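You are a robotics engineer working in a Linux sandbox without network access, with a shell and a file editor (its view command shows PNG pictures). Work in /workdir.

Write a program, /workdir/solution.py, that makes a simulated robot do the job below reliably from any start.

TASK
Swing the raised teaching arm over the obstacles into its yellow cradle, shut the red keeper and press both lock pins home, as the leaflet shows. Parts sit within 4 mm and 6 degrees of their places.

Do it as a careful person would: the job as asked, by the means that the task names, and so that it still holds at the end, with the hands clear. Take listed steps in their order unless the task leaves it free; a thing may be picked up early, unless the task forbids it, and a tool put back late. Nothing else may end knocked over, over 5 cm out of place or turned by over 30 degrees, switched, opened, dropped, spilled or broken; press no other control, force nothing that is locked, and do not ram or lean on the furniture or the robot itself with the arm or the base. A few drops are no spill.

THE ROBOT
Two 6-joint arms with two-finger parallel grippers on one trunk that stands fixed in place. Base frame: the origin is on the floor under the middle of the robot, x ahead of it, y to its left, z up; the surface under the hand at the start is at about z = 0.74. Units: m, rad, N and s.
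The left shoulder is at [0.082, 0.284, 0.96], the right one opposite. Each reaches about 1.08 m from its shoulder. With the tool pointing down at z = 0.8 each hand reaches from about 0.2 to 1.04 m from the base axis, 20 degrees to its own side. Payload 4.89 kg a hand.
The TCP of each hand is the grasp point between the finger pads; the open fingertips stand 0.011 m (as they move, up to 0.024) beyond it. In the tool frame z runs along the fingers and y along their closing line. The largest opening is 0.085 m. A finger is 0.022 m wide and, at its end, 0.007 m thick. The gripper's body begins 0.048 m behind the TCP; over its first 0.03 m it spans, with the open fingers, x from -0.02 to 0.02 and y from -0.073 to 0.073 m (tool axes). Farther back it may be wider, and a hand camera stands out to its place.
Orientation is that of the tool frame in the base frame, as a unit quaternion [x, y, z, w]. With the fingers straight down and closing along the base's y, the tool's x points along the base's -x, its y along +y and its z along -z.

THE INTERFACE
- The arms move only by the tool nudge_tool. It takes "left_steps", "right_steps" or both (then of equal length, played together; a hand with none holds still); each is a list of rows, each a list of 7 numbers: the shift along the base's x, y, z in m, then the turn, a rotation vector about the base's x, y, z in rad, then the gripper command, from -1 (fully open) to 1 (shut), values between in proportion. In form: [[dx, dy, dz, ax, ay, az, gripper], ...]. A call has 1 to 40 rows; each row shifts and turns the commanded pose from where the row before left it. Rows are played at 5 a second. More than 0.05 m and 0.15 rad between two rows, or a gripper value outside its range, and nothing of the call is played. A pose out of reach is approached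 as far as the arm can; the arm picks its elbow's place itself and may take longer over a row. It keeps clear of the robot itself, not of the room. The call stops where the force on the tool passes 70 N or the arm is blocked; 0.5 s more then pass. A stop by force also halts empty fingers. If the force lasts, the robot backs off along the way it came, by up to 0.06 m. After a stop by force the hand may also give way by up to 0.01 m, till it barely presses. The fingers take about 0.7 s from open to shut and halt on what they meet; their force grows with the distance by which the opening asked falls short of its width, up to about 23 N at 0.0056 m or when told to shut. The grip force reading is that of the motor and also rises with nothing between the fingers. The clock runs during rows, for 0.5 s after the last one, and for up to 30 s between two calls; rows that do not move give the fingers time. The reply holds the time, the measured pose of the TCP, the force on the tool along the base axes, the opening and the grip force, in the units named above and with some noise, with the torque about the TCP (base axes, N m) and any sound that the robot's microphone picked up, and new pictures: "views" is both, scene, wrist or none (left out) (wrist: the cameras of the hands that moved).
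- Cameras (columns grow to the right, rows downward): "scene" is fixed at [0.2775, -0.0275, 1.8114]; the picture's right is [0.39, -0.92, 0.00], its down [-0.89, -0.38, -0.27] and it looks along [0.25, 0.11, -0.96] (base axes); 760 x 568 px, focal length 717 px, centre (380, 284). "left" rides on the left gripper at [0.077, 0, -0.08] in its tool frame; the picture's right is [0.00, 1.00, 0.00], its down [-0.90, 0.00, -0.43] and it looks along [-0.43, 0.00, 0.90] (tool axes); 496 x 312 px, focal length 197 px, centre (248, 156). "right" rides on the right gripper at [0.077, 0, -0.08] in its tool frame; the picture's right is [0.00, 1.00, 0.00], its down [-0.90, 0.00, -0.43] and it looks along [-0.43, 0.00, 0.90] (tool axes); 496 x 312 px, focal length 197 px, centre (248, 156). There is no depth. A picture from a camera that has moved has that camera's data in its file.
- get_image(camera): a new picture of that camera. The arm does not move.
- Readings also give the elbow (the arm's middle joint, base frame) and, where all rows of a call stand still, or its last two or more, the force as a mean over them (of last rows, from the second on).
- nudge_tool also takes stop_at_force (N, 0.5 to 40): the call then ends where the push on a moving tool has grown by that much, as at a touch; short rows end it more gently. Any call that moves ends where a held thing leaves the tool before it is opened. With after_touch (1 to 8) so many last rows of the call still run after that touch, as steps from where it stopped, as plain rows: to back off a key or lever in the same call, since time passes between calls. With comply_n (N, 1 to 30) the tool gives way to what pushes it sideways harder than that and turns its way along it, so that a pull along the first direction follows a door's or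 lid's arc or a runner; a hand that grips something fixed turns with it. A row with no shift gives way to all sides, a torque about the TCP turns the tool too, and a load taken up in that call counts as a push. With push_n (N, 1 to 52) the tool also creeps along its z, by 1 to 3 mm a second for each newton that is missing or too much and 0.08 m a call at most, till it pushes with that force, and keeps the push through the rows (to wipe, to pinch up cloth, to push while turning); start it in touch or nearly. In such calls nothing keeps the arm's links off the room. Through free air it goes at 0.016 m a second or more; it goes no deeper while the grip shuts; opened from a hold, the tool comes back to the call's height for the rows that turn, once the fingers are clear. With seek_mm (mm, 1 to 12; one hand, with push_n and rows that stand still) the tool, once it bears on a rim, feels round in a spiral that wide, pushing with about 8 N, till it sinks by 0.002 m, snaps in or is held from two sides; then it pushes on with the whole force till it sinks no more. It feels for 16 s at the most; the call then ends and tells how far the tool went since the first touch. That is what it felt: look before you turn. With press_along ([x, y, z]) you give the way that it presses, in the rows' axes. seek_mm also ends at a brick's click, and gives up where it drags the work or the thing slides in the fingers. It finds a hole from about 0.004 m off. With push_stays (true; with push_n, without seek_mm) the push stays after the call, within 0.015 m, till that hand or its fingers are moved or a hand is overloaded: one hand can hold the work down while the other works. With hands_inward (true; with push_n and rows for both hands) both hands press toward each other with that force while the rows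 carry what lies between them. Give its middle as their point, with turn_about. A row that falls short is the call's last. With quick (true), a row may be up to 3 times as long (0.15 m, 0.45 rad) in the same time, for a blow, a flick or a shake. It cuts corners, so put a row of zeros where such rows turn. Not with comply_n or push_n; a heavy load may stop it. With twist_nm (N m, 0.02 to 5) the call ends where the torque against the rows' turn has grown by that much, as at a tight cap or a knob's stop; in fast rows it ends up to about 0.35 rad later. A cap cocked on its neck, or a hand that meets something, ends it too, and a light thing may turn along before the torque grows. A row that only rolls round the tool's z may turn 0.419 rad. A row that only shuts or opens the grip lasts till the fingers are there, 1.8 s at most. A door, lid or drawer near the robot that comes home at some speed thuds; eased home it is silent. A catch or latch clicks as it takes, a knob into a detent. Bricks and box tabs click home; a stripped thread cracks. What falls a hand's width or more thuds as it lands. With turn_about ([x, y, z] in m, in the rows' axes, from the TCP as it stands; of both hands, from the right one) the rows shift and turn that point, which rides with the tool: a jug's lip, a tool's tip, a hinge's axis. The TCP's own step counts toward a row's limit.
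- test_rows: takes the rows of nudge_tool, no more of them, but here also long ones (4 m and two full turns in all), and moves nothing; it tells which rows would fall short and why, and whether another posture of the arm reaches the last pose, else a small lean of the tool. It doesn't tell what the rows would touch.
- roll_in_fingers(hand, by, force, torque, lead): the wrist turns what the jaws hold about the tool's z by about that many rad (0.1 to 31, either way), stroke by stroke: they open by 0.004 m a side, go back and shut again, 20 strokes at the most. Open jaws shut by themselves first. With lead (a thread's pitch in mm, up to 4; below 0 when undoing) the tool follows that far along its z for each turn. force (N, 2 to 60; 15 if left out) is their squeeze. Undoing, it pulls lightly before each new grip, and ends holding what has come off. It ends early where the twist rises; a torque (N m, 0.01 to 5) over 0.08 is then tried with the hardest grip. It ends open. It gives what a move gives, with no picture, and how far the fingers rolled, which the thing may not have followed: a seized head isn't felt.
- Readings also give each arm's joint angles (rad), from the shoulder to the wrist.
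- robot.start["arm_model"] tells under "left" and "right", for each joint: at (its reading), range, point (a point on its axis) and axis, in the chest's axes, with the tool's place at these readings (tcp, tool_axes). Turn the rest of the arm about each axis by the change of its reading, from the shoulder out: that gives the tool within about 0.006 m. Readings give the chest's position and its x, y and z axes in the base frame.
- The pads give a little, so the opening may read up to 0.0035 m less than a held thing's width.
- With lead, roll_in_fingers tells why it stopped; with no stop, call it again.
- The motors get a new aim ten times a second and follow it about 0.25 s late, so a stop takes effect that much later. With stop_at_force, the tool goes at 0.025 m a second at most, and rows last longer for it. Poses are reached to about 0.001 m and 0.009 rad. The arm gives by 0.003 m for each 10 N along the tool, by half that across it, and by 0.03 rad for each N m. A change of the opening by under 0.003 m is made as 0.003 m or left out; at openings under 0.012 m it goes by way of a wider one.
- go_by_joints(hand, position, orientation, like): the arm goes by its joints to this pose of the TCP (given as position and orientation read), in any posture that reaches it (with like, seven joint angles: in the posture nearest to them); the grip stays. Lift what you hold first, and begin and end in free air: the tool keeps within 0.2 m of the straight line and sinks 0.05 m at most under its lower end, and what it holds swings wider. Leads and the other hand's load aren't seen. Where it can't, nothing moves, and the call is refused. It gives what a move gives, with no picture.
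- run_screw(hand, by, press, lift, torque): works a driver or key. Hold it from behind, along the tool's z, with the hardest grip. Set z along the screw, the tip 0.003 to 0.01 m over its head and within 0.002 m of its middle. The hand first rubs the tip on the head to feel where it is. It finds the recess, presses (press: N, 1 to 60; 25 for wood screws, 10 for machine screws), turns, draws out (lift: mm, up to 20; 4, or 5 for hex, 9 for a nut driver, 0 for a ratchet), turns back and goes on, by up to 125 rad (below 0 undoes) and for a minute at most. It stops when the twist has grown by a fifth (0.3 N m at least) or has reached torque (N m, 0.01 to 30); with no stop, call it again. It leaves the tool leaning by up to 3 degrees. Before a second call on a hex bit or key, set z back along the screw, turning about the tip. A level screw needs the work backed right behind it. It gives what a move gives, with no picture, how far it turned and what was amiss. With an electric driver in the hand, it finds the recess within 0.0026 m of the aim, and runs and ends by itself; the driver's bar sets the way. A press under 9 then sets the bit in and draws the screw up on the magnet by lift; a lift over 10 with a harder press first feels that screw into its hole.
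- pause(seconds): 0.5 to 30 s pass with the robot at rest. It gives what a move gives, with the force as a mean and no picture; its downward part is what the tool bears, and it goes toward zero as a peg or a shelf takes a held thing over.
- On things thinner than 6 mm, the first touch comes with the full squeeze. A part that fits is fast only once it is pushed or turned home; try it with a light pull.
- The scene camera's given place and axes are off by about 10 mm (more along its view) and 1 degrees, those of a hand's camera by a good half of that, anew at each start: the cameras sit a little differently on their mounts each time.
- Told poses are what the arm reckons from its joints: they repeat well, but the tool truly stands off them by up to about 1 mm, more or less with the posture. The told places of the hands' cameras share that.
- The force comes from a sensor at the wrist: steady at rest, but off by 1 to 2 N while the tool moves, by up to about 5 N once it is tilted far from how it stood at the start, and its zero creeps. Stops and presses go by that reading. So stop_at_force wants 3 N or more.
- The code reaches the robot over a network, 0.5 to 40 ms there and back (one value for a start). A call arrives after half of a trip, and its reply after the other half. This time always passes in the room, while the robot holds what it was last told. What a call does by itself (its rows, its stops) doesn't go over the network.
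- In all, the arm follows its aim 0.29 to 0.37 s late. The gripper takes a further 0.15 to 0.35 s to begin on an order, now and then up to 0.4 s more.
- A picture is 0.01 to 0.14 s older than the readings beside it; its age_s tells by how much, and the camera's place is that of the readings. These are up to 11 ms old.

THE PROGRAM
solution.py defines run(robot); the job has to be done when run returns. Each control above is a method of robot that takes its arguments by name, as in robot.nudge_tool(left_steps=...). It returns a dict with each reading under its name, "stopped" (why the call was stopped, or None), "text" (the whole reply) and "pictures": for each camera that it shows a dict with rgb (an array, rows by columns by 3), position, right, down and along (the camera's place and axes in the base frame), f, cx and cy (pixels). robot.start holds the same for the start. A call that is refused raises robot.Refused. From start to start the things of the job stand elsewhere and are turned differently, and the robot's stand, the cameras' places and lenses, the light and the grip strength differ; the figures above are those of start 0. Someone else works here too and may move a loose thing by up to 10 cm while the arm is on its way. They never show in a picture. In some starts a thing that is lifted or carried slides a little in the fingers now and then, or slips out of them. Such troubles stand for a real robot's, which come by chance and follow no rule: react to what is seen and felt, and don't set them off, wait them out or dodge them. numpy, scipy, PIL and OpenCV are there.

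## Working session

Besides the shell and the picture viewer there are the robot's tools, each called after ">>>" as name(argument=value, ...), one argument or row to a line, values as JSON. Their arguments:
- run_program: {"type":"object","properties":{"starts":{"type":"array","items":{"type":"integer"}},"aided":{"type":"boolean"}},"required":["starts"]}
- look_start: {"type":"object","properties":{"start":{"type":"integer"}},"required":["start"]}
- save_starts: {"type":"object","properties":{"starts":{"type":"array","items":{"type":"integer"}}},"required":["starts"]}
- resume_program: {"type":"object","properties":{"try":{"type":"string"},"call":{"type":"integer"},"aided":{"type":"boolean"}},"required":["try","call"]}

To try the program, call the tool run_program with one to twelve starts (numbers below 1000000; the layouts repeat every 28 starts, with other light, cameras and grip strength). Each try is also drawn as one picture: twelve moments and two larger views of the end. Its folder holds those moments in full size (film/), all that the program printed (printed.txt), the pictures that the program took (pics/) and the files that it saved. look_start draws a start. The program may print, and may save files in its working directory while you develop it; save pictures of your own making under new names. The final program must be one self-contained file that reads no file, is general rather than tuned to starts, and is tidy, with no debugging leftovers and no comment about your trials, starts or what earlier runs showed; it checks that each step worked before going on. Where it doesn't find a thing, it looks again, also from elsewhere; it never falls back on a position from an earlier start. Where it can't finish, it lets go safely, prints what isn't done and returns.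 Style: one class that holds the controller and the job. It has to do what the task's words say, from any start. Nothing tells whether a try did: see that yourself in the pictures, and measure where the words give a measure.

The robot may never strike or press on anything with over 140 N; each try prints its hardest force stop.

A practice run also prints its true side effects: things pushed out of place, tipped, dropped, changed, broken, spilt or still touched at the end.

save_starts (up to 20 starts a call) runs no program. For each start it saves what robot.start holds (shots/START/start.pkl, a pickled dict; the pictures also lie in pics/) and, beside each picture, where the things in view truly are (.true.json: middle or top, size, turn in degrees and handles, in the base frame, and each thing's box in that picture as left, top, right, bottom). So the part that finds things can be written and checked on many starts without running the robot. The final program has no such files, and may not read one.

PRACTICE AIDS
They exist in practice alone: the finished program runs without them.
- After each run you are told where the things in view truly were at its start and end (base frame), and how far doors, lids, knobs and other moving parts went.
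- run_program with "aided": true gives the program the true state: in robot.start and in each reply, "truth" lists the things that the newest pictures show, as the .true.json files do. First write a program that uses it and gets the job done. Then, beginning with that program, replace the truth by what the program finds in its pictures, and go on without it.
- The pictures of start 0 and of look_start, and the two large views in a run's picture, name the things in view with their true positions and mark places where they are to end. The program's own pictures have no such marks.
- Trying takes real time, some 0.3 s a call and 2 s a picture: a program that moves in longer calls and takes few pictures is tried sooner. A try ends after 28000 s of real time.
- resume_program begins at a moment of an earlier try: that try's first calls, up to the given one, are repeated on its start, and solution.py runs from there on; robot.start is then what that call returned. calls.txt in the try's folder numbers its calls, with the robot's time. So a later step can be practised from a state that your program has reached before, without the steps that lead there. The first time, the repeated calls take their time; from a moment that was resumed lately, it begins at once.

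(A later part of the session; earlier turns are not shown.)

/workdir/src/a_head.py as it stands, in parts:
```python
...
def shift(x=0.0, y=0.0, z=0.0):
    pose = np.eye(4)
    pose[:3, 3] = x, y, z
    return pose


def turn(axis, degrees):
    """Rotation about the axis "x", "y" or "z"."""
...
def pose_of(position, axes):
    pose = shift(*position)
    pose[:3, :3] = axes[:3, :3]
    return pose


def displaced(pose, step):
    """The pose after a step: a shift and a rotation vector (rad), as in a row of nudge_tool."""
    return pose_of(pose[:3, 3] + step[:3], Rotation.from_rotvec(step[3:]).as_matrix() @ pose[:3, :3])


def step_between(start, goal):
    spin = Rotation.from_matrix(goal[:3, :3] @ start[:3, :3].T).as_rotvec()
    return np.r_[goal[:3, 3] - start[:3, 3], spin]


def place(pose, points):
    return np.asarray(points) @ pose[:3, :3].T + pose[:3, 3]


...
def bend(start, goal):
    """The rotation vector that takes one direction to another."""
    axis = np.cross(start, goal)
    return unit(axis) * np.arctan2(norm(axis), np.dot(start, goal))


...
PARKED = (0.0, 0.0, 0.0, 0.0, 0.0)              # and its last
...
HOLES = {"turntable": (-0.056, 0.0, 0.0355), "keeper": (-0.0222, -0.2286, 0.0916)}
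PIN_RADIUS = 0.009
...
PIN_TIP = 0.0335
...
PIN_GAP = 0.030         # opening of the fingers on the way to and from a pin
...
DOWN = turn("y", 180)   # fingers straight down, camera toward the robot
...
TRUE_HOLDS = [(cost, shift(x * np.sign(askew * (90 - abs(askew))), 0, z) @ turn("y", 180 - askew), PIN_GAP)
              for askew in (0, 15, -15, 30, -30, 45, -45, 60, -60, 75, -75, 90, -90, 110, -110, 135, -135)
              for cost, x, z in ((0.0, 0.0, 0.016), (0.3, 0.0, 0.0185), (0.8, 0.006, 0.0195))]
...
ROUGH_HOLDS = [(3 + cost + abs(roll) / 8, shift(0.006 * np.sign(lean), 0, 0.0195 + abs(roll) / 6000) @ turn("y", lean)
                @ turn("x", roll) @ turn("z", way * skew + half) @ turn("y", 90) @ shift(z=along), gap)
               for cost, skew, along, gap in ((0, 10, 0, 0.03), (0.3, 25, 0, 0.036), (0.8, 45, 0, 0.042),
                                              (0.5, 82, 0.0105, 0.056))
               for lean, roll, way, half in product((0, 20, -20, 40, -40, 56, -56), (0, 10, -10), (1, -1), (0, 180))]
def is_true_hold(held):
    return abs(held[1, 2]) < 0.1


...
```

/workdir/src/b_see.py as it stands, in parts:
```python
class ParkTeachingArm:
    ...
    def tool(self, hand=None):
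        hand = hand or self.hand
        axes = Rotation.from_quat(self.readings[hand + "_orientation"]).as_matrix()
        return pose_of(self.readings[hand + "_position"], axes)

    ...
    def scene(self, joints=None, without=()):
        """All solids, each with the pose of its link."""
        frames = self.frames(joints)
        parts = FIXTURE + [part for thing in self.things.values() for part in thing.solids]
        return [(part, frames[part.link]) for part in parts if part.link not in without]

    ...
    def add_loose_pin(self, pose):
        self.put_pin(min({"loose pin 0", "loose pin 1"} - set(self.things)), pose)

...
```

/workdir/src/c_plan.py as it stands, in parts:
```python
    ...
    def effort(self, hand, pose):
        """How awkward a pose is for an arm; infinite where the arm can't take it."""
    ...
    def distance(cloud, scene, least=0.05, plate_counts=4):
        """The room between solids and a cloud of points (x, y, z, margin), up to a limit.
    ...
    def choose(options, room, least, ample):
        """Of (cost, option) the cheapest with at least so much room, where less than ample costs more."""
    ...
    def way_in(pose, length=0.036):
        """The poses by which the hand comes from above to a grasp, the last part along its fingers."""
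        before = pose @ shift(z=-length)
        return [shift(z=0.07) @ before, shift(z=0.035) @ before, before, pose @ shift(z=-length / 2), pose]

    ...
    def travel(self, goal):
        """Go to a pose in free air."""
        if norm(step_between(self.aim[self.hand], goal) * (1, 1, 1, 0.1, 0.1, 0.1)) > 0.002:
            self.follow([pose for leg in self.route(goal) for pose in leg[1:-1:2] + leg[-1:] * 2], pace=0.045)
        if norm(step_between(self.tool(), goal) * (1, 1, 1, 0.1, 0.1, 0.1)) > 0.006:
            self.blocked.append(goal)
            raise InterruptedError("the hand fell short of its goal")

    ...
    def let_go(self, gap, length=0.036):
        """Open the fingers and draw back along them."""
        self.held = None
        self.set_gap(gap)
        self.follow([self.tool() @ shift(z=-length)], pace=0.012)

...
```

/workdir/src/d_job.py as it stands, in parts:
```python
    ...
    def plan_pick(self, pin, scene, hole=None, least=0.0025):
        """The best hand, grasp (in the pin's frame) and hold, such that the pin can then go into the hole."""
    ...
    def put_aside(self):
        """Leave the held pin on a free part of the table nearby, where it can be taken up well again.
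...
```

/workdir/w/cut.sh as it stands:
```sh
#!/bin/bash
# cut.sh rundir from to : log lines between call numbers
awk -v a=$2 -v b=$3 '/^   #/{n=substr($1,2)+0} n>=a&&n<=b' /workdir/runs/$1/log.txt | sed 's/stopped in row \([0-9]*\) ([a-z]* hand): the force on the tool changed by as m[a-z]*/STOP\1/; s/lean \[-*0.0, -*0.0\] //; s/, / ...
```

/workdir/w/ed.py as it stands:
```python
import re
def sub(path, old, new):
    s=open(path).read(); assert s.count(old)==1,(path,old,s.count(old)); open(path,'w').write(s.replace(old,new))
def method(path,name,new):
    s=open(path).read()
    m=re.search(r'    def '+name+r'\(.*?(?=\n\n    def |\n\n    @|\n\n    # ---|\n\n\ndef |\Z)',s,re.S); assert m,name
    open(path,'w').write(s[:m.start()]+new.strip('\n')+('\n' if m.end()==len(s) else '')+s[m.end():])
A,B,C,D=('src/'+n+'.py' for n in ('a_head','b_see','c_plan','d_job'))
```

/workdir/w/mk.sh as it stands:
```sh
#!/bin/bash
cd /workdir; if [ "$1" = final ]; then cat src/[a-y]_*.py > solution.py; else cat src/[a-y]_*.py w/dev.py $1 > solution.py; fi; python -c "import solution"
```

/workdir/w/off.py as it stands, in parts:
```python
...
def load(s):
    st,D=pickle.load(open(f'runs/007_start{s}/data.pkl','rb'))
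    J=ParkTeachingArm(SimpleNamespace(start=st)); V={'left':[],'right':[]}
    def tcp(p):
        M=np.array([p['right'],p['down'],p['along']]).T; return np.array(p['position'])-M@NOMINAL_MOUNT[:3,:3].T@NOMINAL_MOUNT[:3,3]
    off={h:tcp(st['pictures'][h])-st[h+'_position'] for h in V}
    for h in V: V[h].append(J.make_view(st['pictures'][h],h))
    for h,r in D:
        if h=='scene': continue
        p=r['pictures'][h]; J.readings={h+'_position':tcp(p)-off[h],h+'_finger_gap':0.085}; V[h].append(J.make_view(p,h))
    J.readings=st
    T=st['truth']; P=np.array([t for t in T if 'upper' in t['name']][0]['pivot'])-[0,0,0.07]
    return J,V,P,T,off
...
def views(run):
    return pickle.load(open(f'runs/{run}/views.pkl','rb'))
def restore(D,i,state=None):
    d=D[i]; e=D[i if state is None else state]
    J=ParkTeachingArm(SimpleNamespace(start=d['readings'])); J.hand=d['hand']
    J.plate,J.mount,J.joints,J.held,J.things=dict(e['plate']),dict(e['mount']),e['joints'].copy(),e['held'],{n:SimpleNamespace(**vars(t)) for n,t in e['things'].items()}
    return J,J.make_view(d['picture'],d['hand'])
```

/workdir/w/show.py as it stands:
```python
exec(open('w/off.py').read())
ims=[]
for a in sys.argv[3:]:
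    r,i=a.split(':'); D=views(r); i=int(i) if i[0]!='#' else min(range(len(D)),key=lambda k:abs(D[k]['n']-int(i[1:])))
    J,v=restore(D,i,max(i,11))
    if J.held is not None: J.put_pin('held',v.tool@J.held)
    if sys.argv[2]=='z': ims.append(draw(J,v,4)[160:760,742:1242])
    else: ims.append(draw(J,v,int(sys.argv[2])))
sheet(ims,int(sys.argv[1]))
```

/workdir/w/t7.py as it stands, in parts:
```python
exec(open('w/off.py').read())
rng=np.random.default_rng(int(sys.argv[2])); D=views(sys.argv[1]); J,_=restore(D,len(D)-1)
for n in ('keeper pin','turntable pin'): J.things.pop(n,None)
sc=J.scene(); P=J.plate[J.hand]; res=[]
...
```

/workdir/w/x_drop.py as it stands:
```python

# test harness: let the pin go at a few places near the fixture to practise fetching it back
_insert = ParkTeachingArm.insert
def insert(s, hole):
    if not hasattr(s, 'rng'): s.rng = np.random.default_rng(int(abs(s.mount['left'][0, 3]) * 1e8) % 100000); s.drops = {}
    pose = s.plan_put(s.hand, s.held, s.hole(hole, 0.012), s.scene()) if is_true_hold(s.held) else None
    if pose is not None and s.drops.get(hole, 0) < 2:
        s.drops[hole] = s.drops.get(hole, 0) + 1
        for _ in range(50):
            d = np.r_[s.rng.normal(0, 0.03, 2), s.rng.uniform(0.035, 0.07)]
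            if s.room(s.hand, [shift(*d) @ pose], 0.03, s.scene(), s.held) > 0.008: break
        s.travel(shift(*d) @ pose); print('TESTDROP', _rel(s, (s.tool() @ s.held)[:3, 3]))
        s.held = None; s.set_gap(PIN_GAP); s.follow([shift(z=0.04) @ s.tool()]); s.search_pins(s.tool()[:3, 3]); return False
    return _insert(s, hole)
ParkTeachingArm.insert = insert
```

>>> run_program(
  starts=[3,5,10,20,22,24],
  aided=true,
)

```text
start 3: the program ran to its end; ended at 64 s after 38 calls; force stops 0; side effects: none; picture: runs/012_start3/film.png
truly, at the start (base frame, m): lock pin middle [0.645, 0.189, 0.763], turned -172.0 degrees; lock pin middle [0.529, -0.223, 0.763], turned -47.0 degrees; teaching arm hand middle [0.589, 0.282, 0.909], turned to -42.0 degrees (shut 0.0, open -42.0); teaching arm forearm middle [0.626, 0.18, 0.906], turned to 28.0 degrees (shut 0.0, open 28.0); teaching arm upper link middle [0.657, 0.095, 0.869], turned to 16.0 degrees (shut 0.0, open 16.0); keeper bar middle [0.706, -0.17, 0.832], turned to 90.0 degrees (shut 0.0, open 90.0); pin holder middle [0.69, -0.36, 0.753], turned -90.0 degrees; wooden pillar middle [0.5, 0.19, 0.782], turned -110.0 degrees; pin holder middle [0.69, 0.36, 0.753], turned -90.0 degrees; teaching arm turntable middle [0.674, 0.062, 0.786], turned to -160.0 degrees (shut 0.0, open -160.0); marker cone middle [0.49, 0.07, 0.792], turned -78.0 degrees
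truly, at the end (base frame, m): lock pin middle [0.645, 0.189, 0.763], turned -172.0 degrees; lock pin middle [0.529, -0.223, 0.763], turned -47.0 degrees; teaching arm hand middle [0.589, 0.282, 0.909], turned to -42.0 degrees (shut 0.0, open -42.0); teaching arm forearm middle [0.626, 0.18, 0.906], turned to 28.0 degrees (shut 0.0, open 28.0); teaching arm upper link middle [0.657, 0.095, 0.869], turned to 16.0 degrees (shut 0.0, open 16.0); pin holder middle [0.69, 0.36, 0.753], turned -90.0 degrees; wooden pillar middle [0.5, 0.19, 0.782], turned -110.0 degrees; teaching arm turntable middle [0.674, 0.062, 0.786], turned to -160.0 degrees (shut 0.0, open -160.0); leaflet middle [0.873, 0.061, 0.873], turned -104.0 degrees; marker cone middle [0.49, 0.07, 0.792], turned -78.0 degrees; notebook middle [0.95, 0.44, 0.746], turned -97.0 degrees
truly, parts that move: teaching arm hand turns from 0 (shut) to -42 (open) degrees: -42 at the start, -42 to -42 on the way, -42 at the end; teaching arm forearm turns from 0 (shut) to 28 (open) degrees: 28 at the start, 28 to 28 on the way, 28 at the end; teaching arm upper link turns from 0 (shut) to 16 (open) degrees: 16 at the start, 16 to 16 on the way, 16 at the end; keeper bar turns from 0 (shut) to 90 (open) degrees: 90 at the start, 90 to 90 on the way, 90 at the end; teaching arm turntable turns from 0 (shut) to -160 (open) degrees: -160 at the start, -160 to -160 on the way, -160 at the end

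start 5: the program ran to its end; ended at 64 s after 38 calls; force stops 0; side effects: none; picture: runs/012_start5/film.png
truly, at the start (base frame, m): lock pin middle [0.665, 0.261, 0.763], turned -48.0 degrees; lock pin middle [0.541, -0.273, 0.763], turned -90.0 degrees; teaching arm hand middle [0.539, 0.282, 0.909], turned to -42.0 degrees (shut 0.0, open -42.0); teaching arm forearm middle [0.576, 0.18, 0.906], turned to 28.0 degrees (shut 0.0, open 28.0); teaching arm upper link middle [0.607, 0.095, 0.869], turned to 16.0 degrees (shut 0.0, open 16.0); pin holder middle [0.64, 0.36, 0.753], turned -90.0 degrees; keeper bar middle [0.656, -0.17, 0.832], turned to 90.0 degrees (shut 0.0, open 90.0); wooden pillar middle [0.45, 0.19, 0.782], turned -110.0 degrees; teaching arm turntable middle [0.624, 0.062, 0.786], turned to -160.0 degrees (shut 0.0, open -160.0); leaflet middle [0.831, 0.083, 0.873], turned -100.0 degrees; pin holder middle [0.64, -0.36, 0.753], turned -90.0 degrees; notebook middle [0.9, 0.44, 0.746], turned -97.0 degrees; marker cone middle [0.44, 0.07, 0.792], turned -78.0 degrees; green cylinder middle [0.45, -0.05, 0.775], turned -90.0 degrees
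truly, at the end (base frame, m): lock pin middle [0.665, 0.261, 0.763], turned -48.0 degrees; lock pin middle [0.541, -0.273, 0.763], turned -90.0 degrees; teaching arm hand middle [0.539, 0.282, 0.909], turned to -42.0 degrees (shut 0.0, open -42.0); teaching arm forearm middle [0.576, 0.18, 0.906], turned to 28.0 degrees (shut 0.0, open 28.0); teaching arm upper link middle [0.607, 0.095, 0.869], turned to 16.0 degrees (shut 0.0, open 16.0); pin holder middle [0.64, 0.36, 0.753], turned -90.0 degrees; wooden pillar middle [0.45, 0.19, 0.782], turned -110.0 degrees; teaching arm turntable middle [0.624, 0.062, 0.786], turned to -160.0 degrees (shut 0.0, open -160.0); leaflet middle [0.831, 0.083, 0.873], turned -100.0 degrees; marker cone middle [0.44, 0.07, 0.792], turned -78.0 degrees; notebook middle [0.9, 0.44, 0.746], turned -97.0 degrees
truly, parts that move: teaching arm hand turns from 0 (shut) to -42 (open) degrees: -42 at the start, -42 to -42 on the way, -42 at the end; teaching arm forearm turns from 0 (shut) to 28 (open) degrees: 28 at the start, 28 to 28 on the way, 28 at the end; teaching arm upper link turns from 0 (shut) to 16 (open) degrees: 16 at the start, 16 to 16 on the way, 16 at the end; keeper bar turns from 0 (shut) to 90 (open) degrees: 90 at the start, 90 to 90 on the way, 90 at the end; teaching arm turntable turns from 0 (shut) to -160 (open) degrees: -160 at the start, -160 to -160 on the way, -160 at the end

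start 10: the program ran to its end; ended at 64 s after 38 calls; force stops 0; side effects: none; picture: runs/012_start10/film.png
truly, at the start (base frame, m): lock pin middle [0.564, 0.195, 0.763], turned 62.0 degrees; lock pin middle [0.555, -0.282, 0.763], turned 171.0 degrees; teaching arm forearm middle [0.526, 0.18, 0.906], turned to 28.0 degrees (shut 0.0, open 28.0); teaching arm upper link middle [0.557, 0.095, 0.869], turned to 16.0 degrees (shut 0.0, open 16.0); teaching arm hand middle [0.489, 0.282, 0.909], turned to -42.0 degrees (shut 0.0, open -42.0); keeper bar middle [0.606, -0.17, 0.832], turned to 90.0 degrees (shut 0.0, open 90.0); pin holder middle [0.59, -0.36, 0.753], turned -90.0 degrees; teaching arm turntable middle [0.574, 0.062, 0.786], turned to -160.0 degrees (shut 0.0, open -160.0); wooden pillar middle [0.4, 0.19, 0.782], turned -110.0 degrees; masking tape middle [0.85, -0.44, 0.752], turned -83.0 degrees; marker cone middle [0.39, 0.07, 0.792], turned -78.0 degrees; leaflet middle [0.795, 0.006, 0.873], turned -97.0 degrees; pin holder middle [0.59, 0.36, 0.753], turned -90.0 degrees; green cylinder middle [0.4, -0.05, 0.775], turned -90.0 degrees
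truly, at the end (base frame, m): lock pin middle [0.564, 0.195, 0.763], turned 62.0 degrees; lock pin middle [0.555, -0.282, 0.763], turned 171.0 degrees; teaching arm hand middle [0.489, 0.282, 0.909], turned to -42.0 degrees (shut 0.0, open -42.0); teaching arm forearm middle [0.526, 0.18, 0.906], turned to 28.0 degrees (shut 0.0, open 28.0); teaching arm upper link middle [0.557, 0.095, 0.869], turned to 16.0 degrees (shut 0.0, open 16.0); pin holder middle [0.59, 0.36, 0.753], turned -90.0 degrees; wooden pillar middle [0.4, 0.19, 0.782], turned -110.0 degrees; teaching arm turntable middle [0.574, 0.062, 0.786], turned to -160.0 degrees (shut 0.0, open -160.0); marker cone middle [0.39, 0.07, 0.792], turned -78.0 degrees; notebook middle [0.85, 0.44, 0.746], turned -97.0 degrees; pin holder middle [0.59, -0.36, 0.753], turned -90.0 degrees; leaflet middle [0.795, 0.006, 0.873], turned -97.0 degrees
truly, parts that move: teaching arm forearm turns from 0 (shut) to 28 (open) degrees: 28 at the start, 28 to 28 on the way, 28 at the end; teaching arm upper link turns from 0 (shut) to 16 (open) degrees: 16 at the start, 16 to 16 on the way, 16 at the end; teaching arm hand turns from 0 (shut) to -42 (open) degrees: -42 at the start, -42 to -42 on the way, -42 at the end; keeper bar turns from 0 (shut) to 90 (open) degrees: 90 at the start, 90 to 90 on the way, 90 at the end; teaching arm turntable turns from 0 (shut) to -160 (open) degrees: -160 at the start, -160 to -160 on the way, -160 at the end

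start 20: the program ran to its end; ended at 65 s after 38 calls; force stops 0; side effects: none; picture: runs/012_start20/film.png
truly, at the start (base frame, m): lock pin middle [0.502, 0.32, 0.763], turned 56.0 degrees; lock pin middle [0.484, -0.163, 0.763], turned -47.0 degrees; teaching arm forearm middle [0.476, 0.33, 0.906], turned to 28.0 degrees (shut 0.0, open 28.0); teaching arm hand middle [0.439, 0.432, 0.909], turned to -42.0 degrees (shut 0.0, open -42.0); keeper bar middle [0.556, -0.02, 0.832], turned to 90.0 degrees (shut 0.0, open 90.0); teaching arm upper link middle [0.507, 0.245, 0.869], turned to 16.0 degrees (shut 0.0, open 16.0); pin holder middle [0.54, -0.21, 0.753], turned -90.0 degrees; leaflet middle [0.746, 0.01, 0.873], turned -94.0 degrees; pin holder middle [0.54, 0.51, 0.753], turned -90.0 degrees; teaching arm turntable middle [0.524, 0.211, 0.786], turned to -160.0 degrees (shut 0.0, open -160.0); wooden pillar middle [0.35, 0.34, 0.782], turned -110.0 degrees; green cylinder middle [0.35, 0.1, 0.775], turned -90.0 degrees; marker cone middle [0.34, 0.22, 0.792], turned -78.0 degrees; masking tape middle [0.8, -0.29, 0.752], turned -83.0 degrees; notebook middle [0.8, 0.59, 0.746], turned -97.0 degrees
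truly, at the end (base frame, m): lock pin middle [0.502, 0.32, 0.763], turned 56.0 degrees; lock pin middle [0.484, -0.163, 0.763], turned -47.0 degrees; teaching arm hand middle [0.439, 0.432, 0.909], turned to -42.0 degrees (shut 0.0, open -42.0); teaching arm forearm middle [0.476, 0.33, 0.906], turned to 28.0 degrees (shut 0.0, open 28.0); teaching arm upper link middle [0.507, 0.245, 0.869], turned to 16.0 degrees (shut 0.0, open 16.0); pin holder middle [0.54, 0.51, 0.753], turned -90.0 degrees; wooden pillar middle [0.35, 0.34, 0.782], turned -110.0 degrees; teaching arm turntable middle [0.524, 0.211, 0.786], turned to -160.0 degrees (shut 0.0, open -160.0); pin holder middle [0.54, -0.21, 0.753], turned -90.0 degrees; marker cone middle [0.34, 0.22, 0.792], turned -78.0 degrees; notebook middle [0.8, 0.59, 0.746], turned -97.0 degrees
truly, parts that move: teaching arm forearm turns from 0 (shut) to 28 (open) degrees: 28 at the start, 28 to 28 on the way, 28 at the end; teaching arm hand turns from 0 (shut) to -42 (open) degrees: -42 at the start, -42 to -42 on the way, -42 at the end; keeper bar turns from 0 (shut) to 90 (open) degrees: 90 at the start, 90 to 90 on the way, 90 at the end; teaching arm upper link turns from 0 (shut) to 16 (open) degrees: 16 at the start, 16 to 16 on the way, 16 at the end; teaching arm turntable turns from 0 (shut) to -160 (open) degrees: -160 at the start, -160 to -160 on the way, -160 at the end

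start 22: the program ran to its end; ended at 66 s after 38 calls; force stops 0; side effects: none; picture: runs/012_start22/film.png
truly, at the start (base frame, m): lock pin middle [0.801, 0.246, 0.763], turned -177.0 degrees; lock pin middle [0.879, -0.474, 0.763], turned 13.0 degrees; teaching arm hand middle [0.639, 0.282, 0.909], turned to -42.0 degrees (shut 0.0, open -42.0); teaching arm forearm middle [0.676, 0.18, 0.906], turned to 28.0 degrees (shut 0.0, open 28.0); teaching arm upper link middle [0.707, 0.095, 0.869], turned to 16.0 degrees (shut 0.0, open 16.0); wooden pillar middle [0.55, 0.19, 0.782], turned -110.0 degrees; marker cone middle [0.54, 0.07, 0.792], turned -78.0 degrees; teaching arm turntable middle [0.724, 0.061, 0.786], turned to -160.0 degrees (shut 0.0, open -160.0); pin holder middle [0.74, 0.36, 0.753], turned -90.0 degrees; green cylinder middle [0.55, -0.05, 0.775], turned -90.0 degrees
truly, at the end (base frame, m): lock pin middle [0.801, 0.246, 0.763], turned -177.0 degrees; lock pin middle [0.879, -0.474, 0.763], turned 13.0 degrees; teaching arm hand middle [0.639, 0.282, 0.909], turned to -42.0 degrees (shut 0.0, open -42.0); teaching arm forearm middle [0.676, 0.18, 0.906], turned to 28.0 degrees (shut 0.0, open 28.0); teaching arm upper link middle [0.707, 0.095, 0.869], turned to 16.0 degrees (shut 0.0, open 16.0); pin holder middle [0.74, 0.36, 0.753], turned -90.0 degrees; wooden pillar middle [0.55, 0.19, 0.782], turned -110.0 degrees; teaching arm turntable middle [0.724, 0.061, 0.786], turned to -160.0 degrees (shut 0.0, open -160.0); leaflet middle [0.975, 0.102, 0.873], turned -103.0 degrees; marker cone middle [0.54, 0.07, 0.792], turned -78.0 degrees; notebook middle [1.0, 0.44, 0.746], turned -97.0 degrees
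truly, parts that move: teaching arm hand turns from 0 (shut) to -42 (open) degrees: -42 at the start, -42 to -42 on the way, -42 at the end; teaching arm forearm turns from 0 (shut) to 28 (open) degrees: 28 at the start, 28 to 28 on the way, 28 at the end; teaching arm upper link turns from 0 (shut) to 16 (open) degrees: 16 at the start, 16 to 16 on the way, 16 at the end; teaching arm turntable turns from 0 (shut) to -160 (open) degrees: -160 at the start, -160 to -160 on the way, -160 at the end; keeper bar turns from 0 (shut) to 90 (open) degrees: 90 at the start, 90 to 90 on the way, 90 at the end

start 24: the program ran to its end; ended at 71 s after 44 calls; force stops 0; side effects: none; picture: runs/012_start24/film.png
truly, at the start (base frame, m): lock pin middle [0.828, 0.473, 0.763], turned 134.0 degrees; lock pin middle [0.631, -0.192, 0.763], turned -100.0 degrees; teaching arm hand middle [0.689, 0.332, 0.909], turned to -42.0 degrees (shut 0.0, open -42.0); teaching arm forearm middle [0.726, 0.23, 0.906], turned to 28.0 degrees (shut 0.0, open 28.0); wooden pillar middle [0.6, 0.24, 0.782], turned -110.0 degrees; green cylinder middle [0.6, 0.0, 0.775], turned -90.0 degrees; keeper bar middle [0.806, -0.12, 0.832], turned to 90.0 degrees (shut 0.0, open 90.0); teaching arm upper link middle [0.757, 0.145, 0.869], turned to 16.0 degrees (shut 0.0, open 16.0); pin holder middle [0.79, 0.41, 0.753], turned -90.0 degrees; marker cone middle [0.59, 0.12, 0.792], turned -78.0 degrees
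truly, at the end (base frame, m): lock pin middle [0.828, 0.473, 0.763], turned 134.0 degrees; lock pin middle [0.631, -0.192, 0.763], turned -100.0 degrees; teaching arm hand middle [0.689, 0.332, 0.909], turned to -42.0 degrees (shut 0.0, open -42.0); teaching arm forearm middle [0.726, 0.23, 0.906], turned to 28.0 degrees (shut 0.0, open 28.0); teaching arm upper link middle [0.757, 0.145, 0.869], turned to 16.0 degrees (shut 0.0, open 16.0); pin holder middle [0.79, 0.41, 0.753], turned -90.0 degrees; wooden pillar middle [0.6, 0.24, 0.782], turned -110.0 degrees; teaching arm turntable middle [0.774, 0.111, 0.786], turned to -160.0 degrees (shut 0.0, open -160.0); marker cone middle [0.59, 0.12, 0.792], turned -78.0 degrees; leaflet middle [1.044, 0.125, 0.873], turned -85.0 degrees; notebook middle [1.05, 0.49, 0.746], turned -97.0 degrees
truly, parts that move: teaching arm hand turns from 0 (shut) to -42 (open) degrees: -42 at the start, -42 to -42 on the way, -42 at the end; teaching arm forearm turns from 0 (shut) to 28 (open) degrees: 28 at the start, 28 to 28 on the way, 28 at the end; keeper bar turns from 0 (shut) to 90 (open) degrees: 90 at the start, 90 to 90 on the way, 90 at the end; teaching arm upper link turns from 0 (shut) to 16 (open) degrees: 16 at the start, 16 to 16 on the way, 16 at the end; teaching arm turntable turns from 0 (shut) to -160 (open) degrees: -160 at the start, -160 to -160 on the way, -160 at the end
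```

```bash
cd /workdir && tail -9 runs/012_start3/log.txt | cut -c1-200
```

```text
  File "solution.py", line 1356, in g
    t = time.process_time(); o = f(s, *a, **k); m = show(s, a, k, o)
                                 ~^^^^^^^^^^^^
  File "solution.py", line 1094, in plan_pick
    holds = TRUE_HOLDS + ROUGH_HOLDS * (lying and not hole)
                         ~~~~~~~~~~~~^~~~~~~~~~~~~~~~~~~~~~
TypeError: can't multiply sequence by non-int of type 'numpy.bool'

calls 38 pics 12 cpu 5
```

```bash
cd /workdir && python - <<'E'
exec(open('w/ed.py').read())
sub(D,"holds = TRUE_HOLDS + ROUGH_HOLDS * (lying and not hole)","holds = TRUE_HOLDS + ROUGH_HOLDS if lying and not hole else TRUE_HOLDS")
E
cat > w/t8.py <<'E'
exec(open('w/off.py').read())
rng=np.random.default_rng(1)
for run in sys.argv[1:]:
  D=views(run)
  for k in range(7):
    J,_=restore(D,len(D)-1)
    for n in ('keeper pin','turntable pin')[:1+k%2]: J.things.pop(n,None)
    def follow(poses,pace=0,loaded=False,**g):
        J.aim[J.hand]=poses[-1]; J.readings=dict(J.readings); J.readings[J.hand+'_position']=poses[-1][:3,3]; J.readings[J.hand+'_orientation']=Rotation.from_matrix(poses[-1][:3,:3]).as_quat(); top.append(max(p[2,3] for p in poses))
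    J.follow=follow; top=[]
    sc=J.scene(); P=J.plate[J.hand]
    p=P@shift(rng.choice([-0.115,0.1]),rng.uniform(-0.3,0.1),0.009)@turn('z',rng.uniform(0,360))@turn('y',90)
    t=time.time(); direct=J.plan_pick(p,sc,['keeper','turntable'][k%2]); t1=time.time()-t
    c=J.plan_pick(p,sc)
    if not c: print('none'); continue
    J.hand=c[0]; follow([p@c[1]@shift(z=-0.036)]); J.held=c[2]; J.readings[J.hand+'_finger_gap']=c[3]-0.012; t=time.time()
    try: J.put_aside(); print(run,((p-P)[:2,3]*1000).round(),bool(direct),f'{t1:.1f}s',c[0],is_true_hold(c[2]),'->',((J.things['loose pin 0'].pose-P)[:3,3]*1000).round(),'top',round(max(top)-.74,2),f'{time.time()-t:.1f}s')
    except Exception as e: print(run,'ERR',repr(e),time.time()-t)
E
python w/t8.py 011_start12 011_start16; w/mk.sh w/x_drop.py
```

```text
011_start12 ERR RuntimeError('there is no free place for the pin') 35.072872161865234
none
none
011_start12 [-115.  -80.] False 0.1s right True -> [-120. -180.    4.] top 0.13 3.5s
none
none
011_start12 [-115. -246.] True 0.1s right True -> [-120. -240.    4.] top 0.06 0.4s
011_start16 [-115. -219.] True 0.1s right True -> [-120. -240.    4.] top 0.06 1.0s
011_start16 [-115. -188.] False 0.1s right True -> [-120. -210.    4.] top 0.08 0.5s
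011_start16 [100.  92.] False 0.0s left True -> [ 60. 120.   4.] top 0.06 1.2s
011_start16 [-115.  -84.] False 0.1s right False -> [-120. -210.    4.] top 0.13 1.6s
none
011_start16 [-115. -254.] True 0.1s right True -> [-120. -240.    4.] top 0.06 0.4s
011_start16 [100.  11.] False 0.1s left True -> [ 60. 120.   4.] top 0.06 0.7s
```

```bash
cd /workdir && python - <<'E'
exec(open('w/ed.py').read())
method(D,'put_aside','''
    def free_spots(self):
        """Points on the table that stay clear when the teaching arm is parked, each with its room."""
        scene = self.scene() + self.scene(PARKED, self.things)
        for x, y in product(np.arange(-0.12, 0.1, 0.03), np.arange(-0.45, 0.37, 0.03)):
            column = place(self.plate[self.hand], [(x, y, z) for z in (0.0, 0.06, 0.12, 0.18)])
            space = self.distance(np.c_[column, np.zeros(4)], scene, 0.09, plate_counts=1.5)
            if space > 0.035 and np.hypot(x, y) > 0.11:
                yield column[0], space

    def put_aside(self):
        """Leave the held pin nearby where it can be taken up well again, if possible standing."""
        hanging = DOWN @ self.held
        stances = [(3, PIN_RADIUS, hanging[:3, 2] * (1, 1, 0))] if hanging[2, 2] < 0.9 else []
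        if is_true_hold(self.held):
            stances.append((0, PIN_TIP, (0, 0, 1)))
        options = []
        for (spot, space), (cost, height, axis), yaw in product(self.free_spots(), stances, range(0, 360, 30)):
            rest = displaced(pose_of((0, 0, height), hanging), np.r_[0, 0, 0, bend(hanging[:3, 2], axis)])
            pose = shift(*spot) @ turn("z", yaw) @ rest @ inv(self.held)
            way = norm(step_between(self.aim[self.hand], pose) * (10, 10, 10, 0.3, 0.3, 0.3))
            options.append((cost + self.effort(self.hand, pose) + way - 20 * space, (pose,)))
        gap = max(self.readings[self.hand + "_finger_gap"] + 0.012, PIN_GAP)
        hole = next(hole for hole in HOLES if hole + " pin" not in self.things)
        scene, parked = self.scene(), self.scene(PARKED)

        def room(pose):
            space = self.room(self.hand, self.way_in(pose) + [shift(z=0.04) @ pose], gap, scene)
            return space if space > 0.003 and self.plan_pick(pose @ self.held, parked, hole, 0.005) else -1.0

        choice = self.choose(options, room, 0.003, 0.003)
        if choice is None:
            raise RuntimeError("there is no free place for the pin")
        self.travel(shift(z=0.025) @ choice[0])
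        self.follow([shift(z=-0.005) @ choice[0]], pace=0.0008, stop_at_force=3)
        self.follow([shift(z=0.0005) @ self.tool()])
        self.add_loose_pin(self.tool() @ self.held)
        self.let_go(gap)
''')
E
python w/t8.py 011_start12; w/mk.sh w/x_drop.py
```

```text
011_start12 ERR RuntimeError('there is no free place for the pin') 34.59145641326904
none
none
011_start12 [-115.  -80.] False 0.1s right True -> [-120. -180.    4.] top 0.13 3.8s
none
none
011_start12 [-115. -246.] True 0.1s right True -> [-120. -240.    4.] top 0.06 0.6s
```

>>> run_program(
  starts=[3,5,10],
  aided=true,
)

```text
start 3: the program ran to its end; ended at 396 s after 240 calls; force stops 0; side effects: none; picture: runs/013_start3/film.png
truly, at the start (base frame, m): lock pin middle [0.645, 0.189, 0.763], turned -172.0 degrees; lock pin middle [0.529, -0.223, 0.763], turned -47.0 degrees; teaching arm hand middle [0.589, 0.282, 0.909], turned to -42.0 degrees (shut 0.0, open -42.0); teaching arm forearm middle [0.626, 0.18, 0.906], turned to 28.0 degrees (shut 0.0, open 28.0); teaching arm upper link middle [0.657, 0.095, 0.869], turned to 16.0 degrees (shut 0.0, open 16.0); keeper bar middle [0.706, -0.17, 0.832], turned to 90.0 degrees (shut 0.0, open 90.0); pin holder middle [0.69, -0.36, 0.753], turned -90.0 degrees; wooden pillar middle [0.5, 0.19, 0.782], turned -110.0 degrees; pin holder middle [0.69, 0.36, 0.753], turned -90.0 degrees; teaching arm turntable middle [0.674, 0.062, 0.786], turned to -160.0 degrees (shut 0.0, open -160.0); marker cone middle [0.49, 0.07, 0.792], turned -78.0 degrees
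truly, at the end (base frame, m): lock pin middle [0.541, 0.062, 0.749], turned -68.0 degrees; lock pin middle [0.529, -0.223, 0.763], turned -47.0 degrees; wooden pillar middle [0.5, 0.19, 0.782], turned -110.0 degrees
truly, parts that move: teaching arm hand turns from 0 (shut) to -42 (open) degrees: -42 at the start, -42.8 to 1 on the way, 0.8 at the end; teaching arm forearm turns from 0 (shut) to 28 (open) degrees: 28 at the start, -2 to 28.1 on the way, -1.9 at the end; teaching arm upper link turns from 0 (shut) to 16 (open) degrees: 16 at the start, 0.9 to 16.7 on the way, 0.9 at the end; keeper bar turns from 0 (shut) to 90 (open) degrees: 90 at the start, -0 to 90.1 on the way, -0 at the end; teaching arm turntable turns from 0 (shut) to -160 (open) degrees: -160 at the start, -160 to 0.3 on the way, 0.2 at the end

start 5: the program ran to its end; ended at 687 s after 421 calls; force stops 0; side effects: none; picture: runs/013_start5/film.png
truly, at the start (base frame, m): lock pin middle [0.665, 0.261, 0.763], turned -48.0 degrees; lock pin middle [0.541, -0.273, 0.763], turned -90.0 degrees; teaching arm hand middle [0.539, 0.282, 0.909], turned to -42.0 degrees (shut 0.0, open -42.0); teaching arm forearm middle [0.576, 0.18, 0.906], turned to 28.0 degrees (shut 0.0, open 28.0); teaching arm upper link middle [0.607, 0.095, 0.869], turned to 16.0 degrees (shut 0.0, open 16.0); pin holder middle [0.64, 0.36, 0.753], turned -90.0 degrees; keeper bar middle [0.656, -0.17, 0.832], turned to 90.0 degrees (shut 0.0, open 90.0); wooden pillar middle [0.45, 0.19, 0.782], turned -110.0 degrees; teaching arm turntable middle [0.624, 0.062, 0.786], turned to -160.0 degrees (shut 0.0, open -160.0); leaflet middle [0.831, 0.083, 0.873], turned -100.0 degrees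; pin holder middle [0.64, -0.36, 0.753], turned -90.0 degrees; notebook middle [0.9, 0.44, 0.746], turned -97.0 degrees; marker cone middle [0.44, 0.07, 0.792], turned -78.0 degrees; green cylinder middle [0.45, -0.05, 0.775], turned -90.0 degrees
truly, at the end (base frame, m): lock pin middle [0.564, 0.06, 0.777], turned -109.0 degrees; lock pin middle [0.599, -0.167, 0.855], turned 2.0 degrees; wooden pillar middle [0.45, 0.19, 0.782], turned -110.0 degrees; pin holder middle [0.64, 0.36, 0.753], turned -90.0 degrees
truly, parts that move: teaching arm hand turns from 0 (shut) to -42 (open) degrees: -42 at the start, -42.5 to 1.9 on the way, -1.7 at the end; teaching arm forearm turns from 0 (shut) to 28 (open) degrees: 28 at the start, -0.6 to 28.7 on the way, -0.4 at the end; teaching arm upper link turns from 0 (shut) to 16 (open) degrees: 16 at the start, 0.7 to 16.5 on the way, 0.7 at the end; keeper bar turns from 0 (shut) to 90 (open) degrees: 90 at the start, -0 to 90 on the way, 0 at the end; teaching arm turntable turns from 0 (shut) to -160 (open) degrees: -160 at the start, -160 to 0.4 on the way, 0.3 at the end

start 10: the program ran to its end; ended at 345 s after 203 calls; force stops 0; side effects: none; picture: runs/013_start10/film.png
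truly, at the start (base frame, m): lock pin middle [0.564, 0.195, 0.763], turned 62.0 degrees; lock pin middle [0.555, -0.282, 0.763], turned 171.0 degrees; teaching arm forearm middle [0.526, 0.18, 0.906], turned to 28.0 degrees (shut 0.0, open 28.0); teaching arm upper link middle [0.557, 0.095, 0.869], turned to 16.0 degrees (shut 0.0, open 16.0); teaching arm hand middle [0.489, 0.282, 0.909], turned to -42.0 degrees (shut 0.0, open -42.0); keeper bar middle [0.606, -0.17, 0.832], turned to 90.0 degrees (shut 0.0, open 90.0); pin holder middle [0.59, -0.36, 0.753], turned -90.0 degrees; teaching arm turntable middle [0.574, 0.062, 0.786], turned to -160.0 degrees (shut 0.0, open -160.0); wooden pillar middle [0.4, 0.19, 0.782], turned -110.0 degrees; masking tape middle [0.85, -0.44, 0.752], turned -83.0 degrees; marker cone middle [0.39, 0.07, 0.792], turned -78.0 degrees; leaflet middle [0.795, 0.006, 0.873], turned -97.0 degrees; pin holder middle [0.59, 0.36, 0.753], turned -90.0 degrees; green cylinder middle [0.4, -0.05, 0.775], turned -90.0 degrees
truly, at the end (base frame, m): lock pin middle [0.443, 0.211, 0.749], turned -5.0 degrees; lock pin middle [0.555, -0.282, 0.763], turned 171.0 degrees; pin holder middle [0.59, 0.36, 0.753], turned -90.0 degrees; pin holder middle [0.59, -0.36, 0.753], turned -90.0 degrees; wooden pillar middle [0.4, 0.19, 0.782], turned -110.0 degrees
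truly, parts that move: teaching arm forearm turns from 0 (shut) to 28 (open) degrees: 28 at the start, -1.3 to 28 on the way, -1.3 at the end; teaching arm upper link turns from 0 (shut) to 16 (open) degrees: 16 at the start, 0 to 16.5 on the way, 0 at the end; teaching arm hand turns from 0 (shut) to -42 (open) degrees: -42 at the start, -42.6 to 2.5 on the way, 2.5 at the end; keeper bar turns from 0 (shut) to 90 (open) degrees: 90 at the start, -0 to 90.3 on the way, 0 at the end; teaching arm turntable turns from 0 (shut) to -160 (open) degrees: -160 at the start, -160 to 0.6 on the way, -0.1 at the end
```

```bash
cd /workdir; python w/log.py 013 | cut -c1-1500
```

```text
013_start10 survey D0 D3 D2 D1 D4 pick |TESTDROP [-33.4, 24.6, 103.7] search_pins pick pick pick pick |Trying again, as there is no place to look from. recover pick |Trying again, as there is no place to look from. recover pick |Trying again, as there is no place to look from. recover pick |Trying again, as there is no place to look from. recover pick |Trying again, as there is no place to look from. recover pick |Trying again, as there is no place to look from. recover pick |Trying again, as there is no place to look from. recover pick |Trying again, as there is no place to look from. recover pick |Trying again, as there is no place to look from. recover pick |Trying again, as there is no place to look from. recover |Giving up, as it didn't work in 14 tries. Not done: locking the turntable, locking the keeper. |calls 203 pics 34 cpu 30
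013_start3 survey D0 D0 D3 D2 D1 D4 pick |TESTDROP [-69.5, -42.2, 101.6] search_pins pick |TESTDROP [-81.6, -7.5, 111.7] search_pins pick pick |Trying again, as there is no place to look from. recover pick |Trying again, as there is no place to look from. recover pick |Trying again, as there is no place to look from. recover pick |Trying again, as there is no place to look from. recover pick |Trying again, as there is no place to look from. recover pick |Trying again, as there is no place to look from. recover pick |Trying again, as there is no place to look from. recover pick |Trying again, as there is no place to look from. recover pick |Trying again, as there is no place to look from. recover pick |Trying again, as there is no place to look from. recover pick |Trying again, as there is no place to look from. recover |Giving up, as it didn't work in 14 tries. Not done: locking the turntable, locking the keeper. |calls 240 pics 38 cpu 34
013_start5 survey D0 D3 D2 D3 D1 D4 pick |TESTDROP [-125.4, 20.0, 118.8] search_pins pick |TESTDROP [-71.4, -38.9, 109.7] search_pins pick insert <held -0.0,15.8,-15> d6.1 d14.7 press !snap#251 <turntable pin 0.82 [-0.2, -0.0, -0.2]> pick |TESTDROP [-72.0, -197.4, 173.6] !thud#277 search_pins pick |TESTDROP [-17.4, -216.3, 155.8] search_pins pick insert d19.0 press |Trying again, as there is no place to look from. recover press |Trying again, as there is no place to look from. recover press |Trying again, as there is no place to look from. recover press |Trying again, as there is no place to look from. recover press |Trying again, as there is no place to look from. recover press |Trying again, as there is no place to look from. recover press |Trying again, as there is no place to look from. recover press |Trying again, as there is no place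 to look from. recover press |Trying again, as there is no place to look from. recover press |Trying again, as there is no place to look from. recover press |Trying again, as there is no place to look from. recover press |Trying again, as there is no place to look from. recover |Giving up, as it didn't work in 14 tries. Not done: locking the keeper. |calls 421 pics 58 cpu 19
```

```bash
cd /workdir && sed -i 's/ | cut -c1/ | sed "s\/  \\[[^] ]*,[^]]*,[^]]*,[^]]*,[^]]*\\]\/\/" | grep -v "^view\\|fit_fixture" | cut -c1/' w/cut.sh; w/cut.sh 013_start5 325 352 190;  w/cut.sh 013_start10 160 184 190 | grep -v "^#" | tail -22
```

```text
#325 516s r [-15.2,-262.2,110.7] yaw 60.0 F [-0.4,0.1,1] gap 29.5 ([-1,0,7],179)
#326 517s r [-15.2,-262.2,110.7] yaw 60.0 F [-0.1,0,1.1] gap 17.5 ([-1,0,7],178)
#327 520s r [-15.3,-262.2,160.2] yaw 60.0 F [-0.1,0.3,-0.1] gap 17.5 ([-1,0,6],178)
>> insert keeper
#328 523s r [-22.4,-228.3,163.2] yaw 15.0 F [-0.2,-0.1,0.2] gap 17.5 ([-0,-0,6],178)
* check_held [0.3,0,15.9] askew 0 (0.1s)
#331 525s r [-22.2,-228.3,154.5] yaw 15.0 F [-0.4,0.3,0.3] gap 17.5 ([-1,-0,6],178)
#332 526s r [-21.6,-229,150.3] yaw 15.0 F [0.2,-0.2,0.6] gap 17.5 ([-0,-0,7],178)
#333 527s r [-22.2,-228.1,148] yaw 15.0 F [0.1,-0.1,0.9] gap 17.5 ([-1,-0,7],178)
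#334 533s r [-21.9,-228.2,121.9] yaw 15.0 F [0,0.1,0.7] gap 17.5 ([-1,-0,7],178)
* depth_in 19.0
* depth_in 19.0
* depth_in 19.0
* depth_in 19.0
* depth_in 19.0
#335 534s r [-21.9,-228.2,122] yaw 15.0 F [0.1,0.1,1] gap 30.4 ([-1,1,7],180)
#336 536s r [-22,-228.4,157.6] yaw 15.0 F [0.1,-0.2,0.2] gap 30.4 ([-1,1,43],180)
>> press keeper
#337 538s r [-22.5,-228.4,176.6] yaw 15.0 F [-0.3,0.3,-0.3] gap 30.4 ([-2,1,61],180)
#338 540s r [-22.5,-228.4,176.5] yaw 15.0 F [-0.3,0.3,-0.3] gap 0.0 ([-2,1,61],180)
#339 541s r [-22.1,-228.3,162] yaw 15.0 F [-1.2,-0.2,8] gap 0.0 ([-1,1,47],180)
#340 544s r [-20.9,-228.4,162.3] yaw 15.0 F [-0.4,0.1,2.1] gap 0.0 STOP13 [0.3,0.7,-0.4,-1.7,0.1] ([-1,1,47],178)
#341 545s r [-23.6,-229.2,169.9] yaw 15.0 F [0.2,0,-0.2] gap 0.0 ([-3,1,55],180)
#342 546s r [-23.5,-229.2,170] yaw 15.0 F [0.2,0.1,0] gap 30.0 ([-3,1,55],180)
Trying again,as there is no place to look from.
>> recover
#343 548s r [-23.1,-228.9,206.2] yaw 15.0 F [-0.2,0,0.5] gap 30.0
>> lock keeper
>> press keeper
#344 550s r [-22.1,-228.3,176.5] lean [0,1] yaw 15.0 F [0,0,0.7] gap 30.0 ([-2,1,61],180)
#345 552s r [-22.1,-228.3,176.4] lean [0,1] yaw 15.0 F [-0.1,-0.1,0.7] gap 0.0 ([-2,1,61],180)
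#346 553s r [-21.4,-228.8,162.3] yaw 15.0 F [-1.1,0.5,7.6] gap 0.0 ([-1,1,47],179)
#347 556s r [-20.8,-228.4,162.6] yaw 15.0 F [-0.1,0.1,2.7] gap 0.0 STOP13 [0.3,0.7,-0.4,-1.7,0.1] ([-0,1,48],178)
#348 557s r [-23.5,-229,169.4] yaw 15.0 F [-0.4,-0.3,-0.1] gap 0.0 ([-3,1,54],180)
#349 559s r [-23.9,-228.8,170.5] yaw 15.0 F [0.1,-0.1,0.2] gap 30.0 ([-3,1,55],180)
Trying again,as there is no place to look from.
>> recover
#350 560s r [-23.7,-228.8,207.6] yaw 15.0 F [0,-0.2,0] gap 30.0
>> lock keeper
>> press keeper
#351 562s r [-21.7,-228.7,175.7] yaw 15.0 F [0.1,-0.2,0.7] gap 30.0 ([-1,1,61],180)
#352 564s r [-21.8,-228.6,175.7] yaw 15.0 F [-0.3,-0.1,0.7] gap 0.0 ([-1,1,61],180)
* plan_pick None (1.0s)
>> lock turntable
>> pick loose pin 1 turntable
* plan_pick None (0.1s)
* plan_pick None (1.0s)
>> inspect loose pin 1
* spot_pin_heads [[-127.6,139.3,10.3]] true [([-125.6,150.2,9.1],90),([-13.6,-342.8,23.1],0)]
* fit_pin loose pin 1 q0.41 [-128.4,140.1,10.3] axis[0,0,1] moved[-0.8,0.8,0]
* fit_pin loose pin 1 q0.47 [-132.8,142.9,13] axis[0.98,-0.06,0.19] moved[-2.7,3.6,-5.3]
* fit_pin loose pin 1 q0.67 [-128,139.4,11.4] axis[0.19,0.98,-0.08] moved[-1.1,0.4,-0.3]
* fit_pin loose pin 1 q0.83 [-127.2,140.5,8.6] axis[0.07,1,0.04] moved[1.7,0,1.3]
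* fit_pin loose pin 1 q0.83 [-127.3,140.5,8.7] axis[0.07,1,0.02] moved[1.6,-0.6,1]
* fit_pin loose pin 1 q0.33 [-129.1,139.9,8.9] axis[-0.63,0.77,0.01] moved[1.4,0.4,1.5]
* shank_shows [0.07,1,0.04] 0.28
* shank_shows [-0.07,-1,-0.04] 3.35
* plan_pick None (0.1s)
* plan_pick None (0.9s)
>> lock turntable
>> pick loose pin 1 turntable
* plan_pick None (0.1s)
* plan_pick None (0.9s)
>> inspect loose pin 1
```

```bash
cd /workdir && python - <<'E'
import json,glob
seen={}
for f in glob.glob('shots/*/pics/*.true.json'):
    t=json.load(open(f)); t=t if isinstance(t,list) else t['things']
    for x in t:
        if 'teaching' not in x['name']: seen.setdefault(x['name'],set()).add(tuple(x.get('size',())))
print(seen)
E
python w/show.py 2 2 013_start10:#166 013_start3:#215
```

```text
{'lock pin': {(0.018, 0.018, 0.046)}, 'keeper bar': {()}, 'pin holder': {(0.048, 0.048, 0.027)}, 'wooden pillar': {(0.045, 0.045, 0.085)}, 'marker cone': {(0.056, 0.056, 0.105)}, 'green cylinder': {(0.052, 0.052, 0.07)}, 'leaflet': {(0.42, 0.193, 0.265)}, 'notebook': {(0.155, 0.21, 0.013)}, 'masking tape': {(0.112, 0.112, 0.025)}}
```

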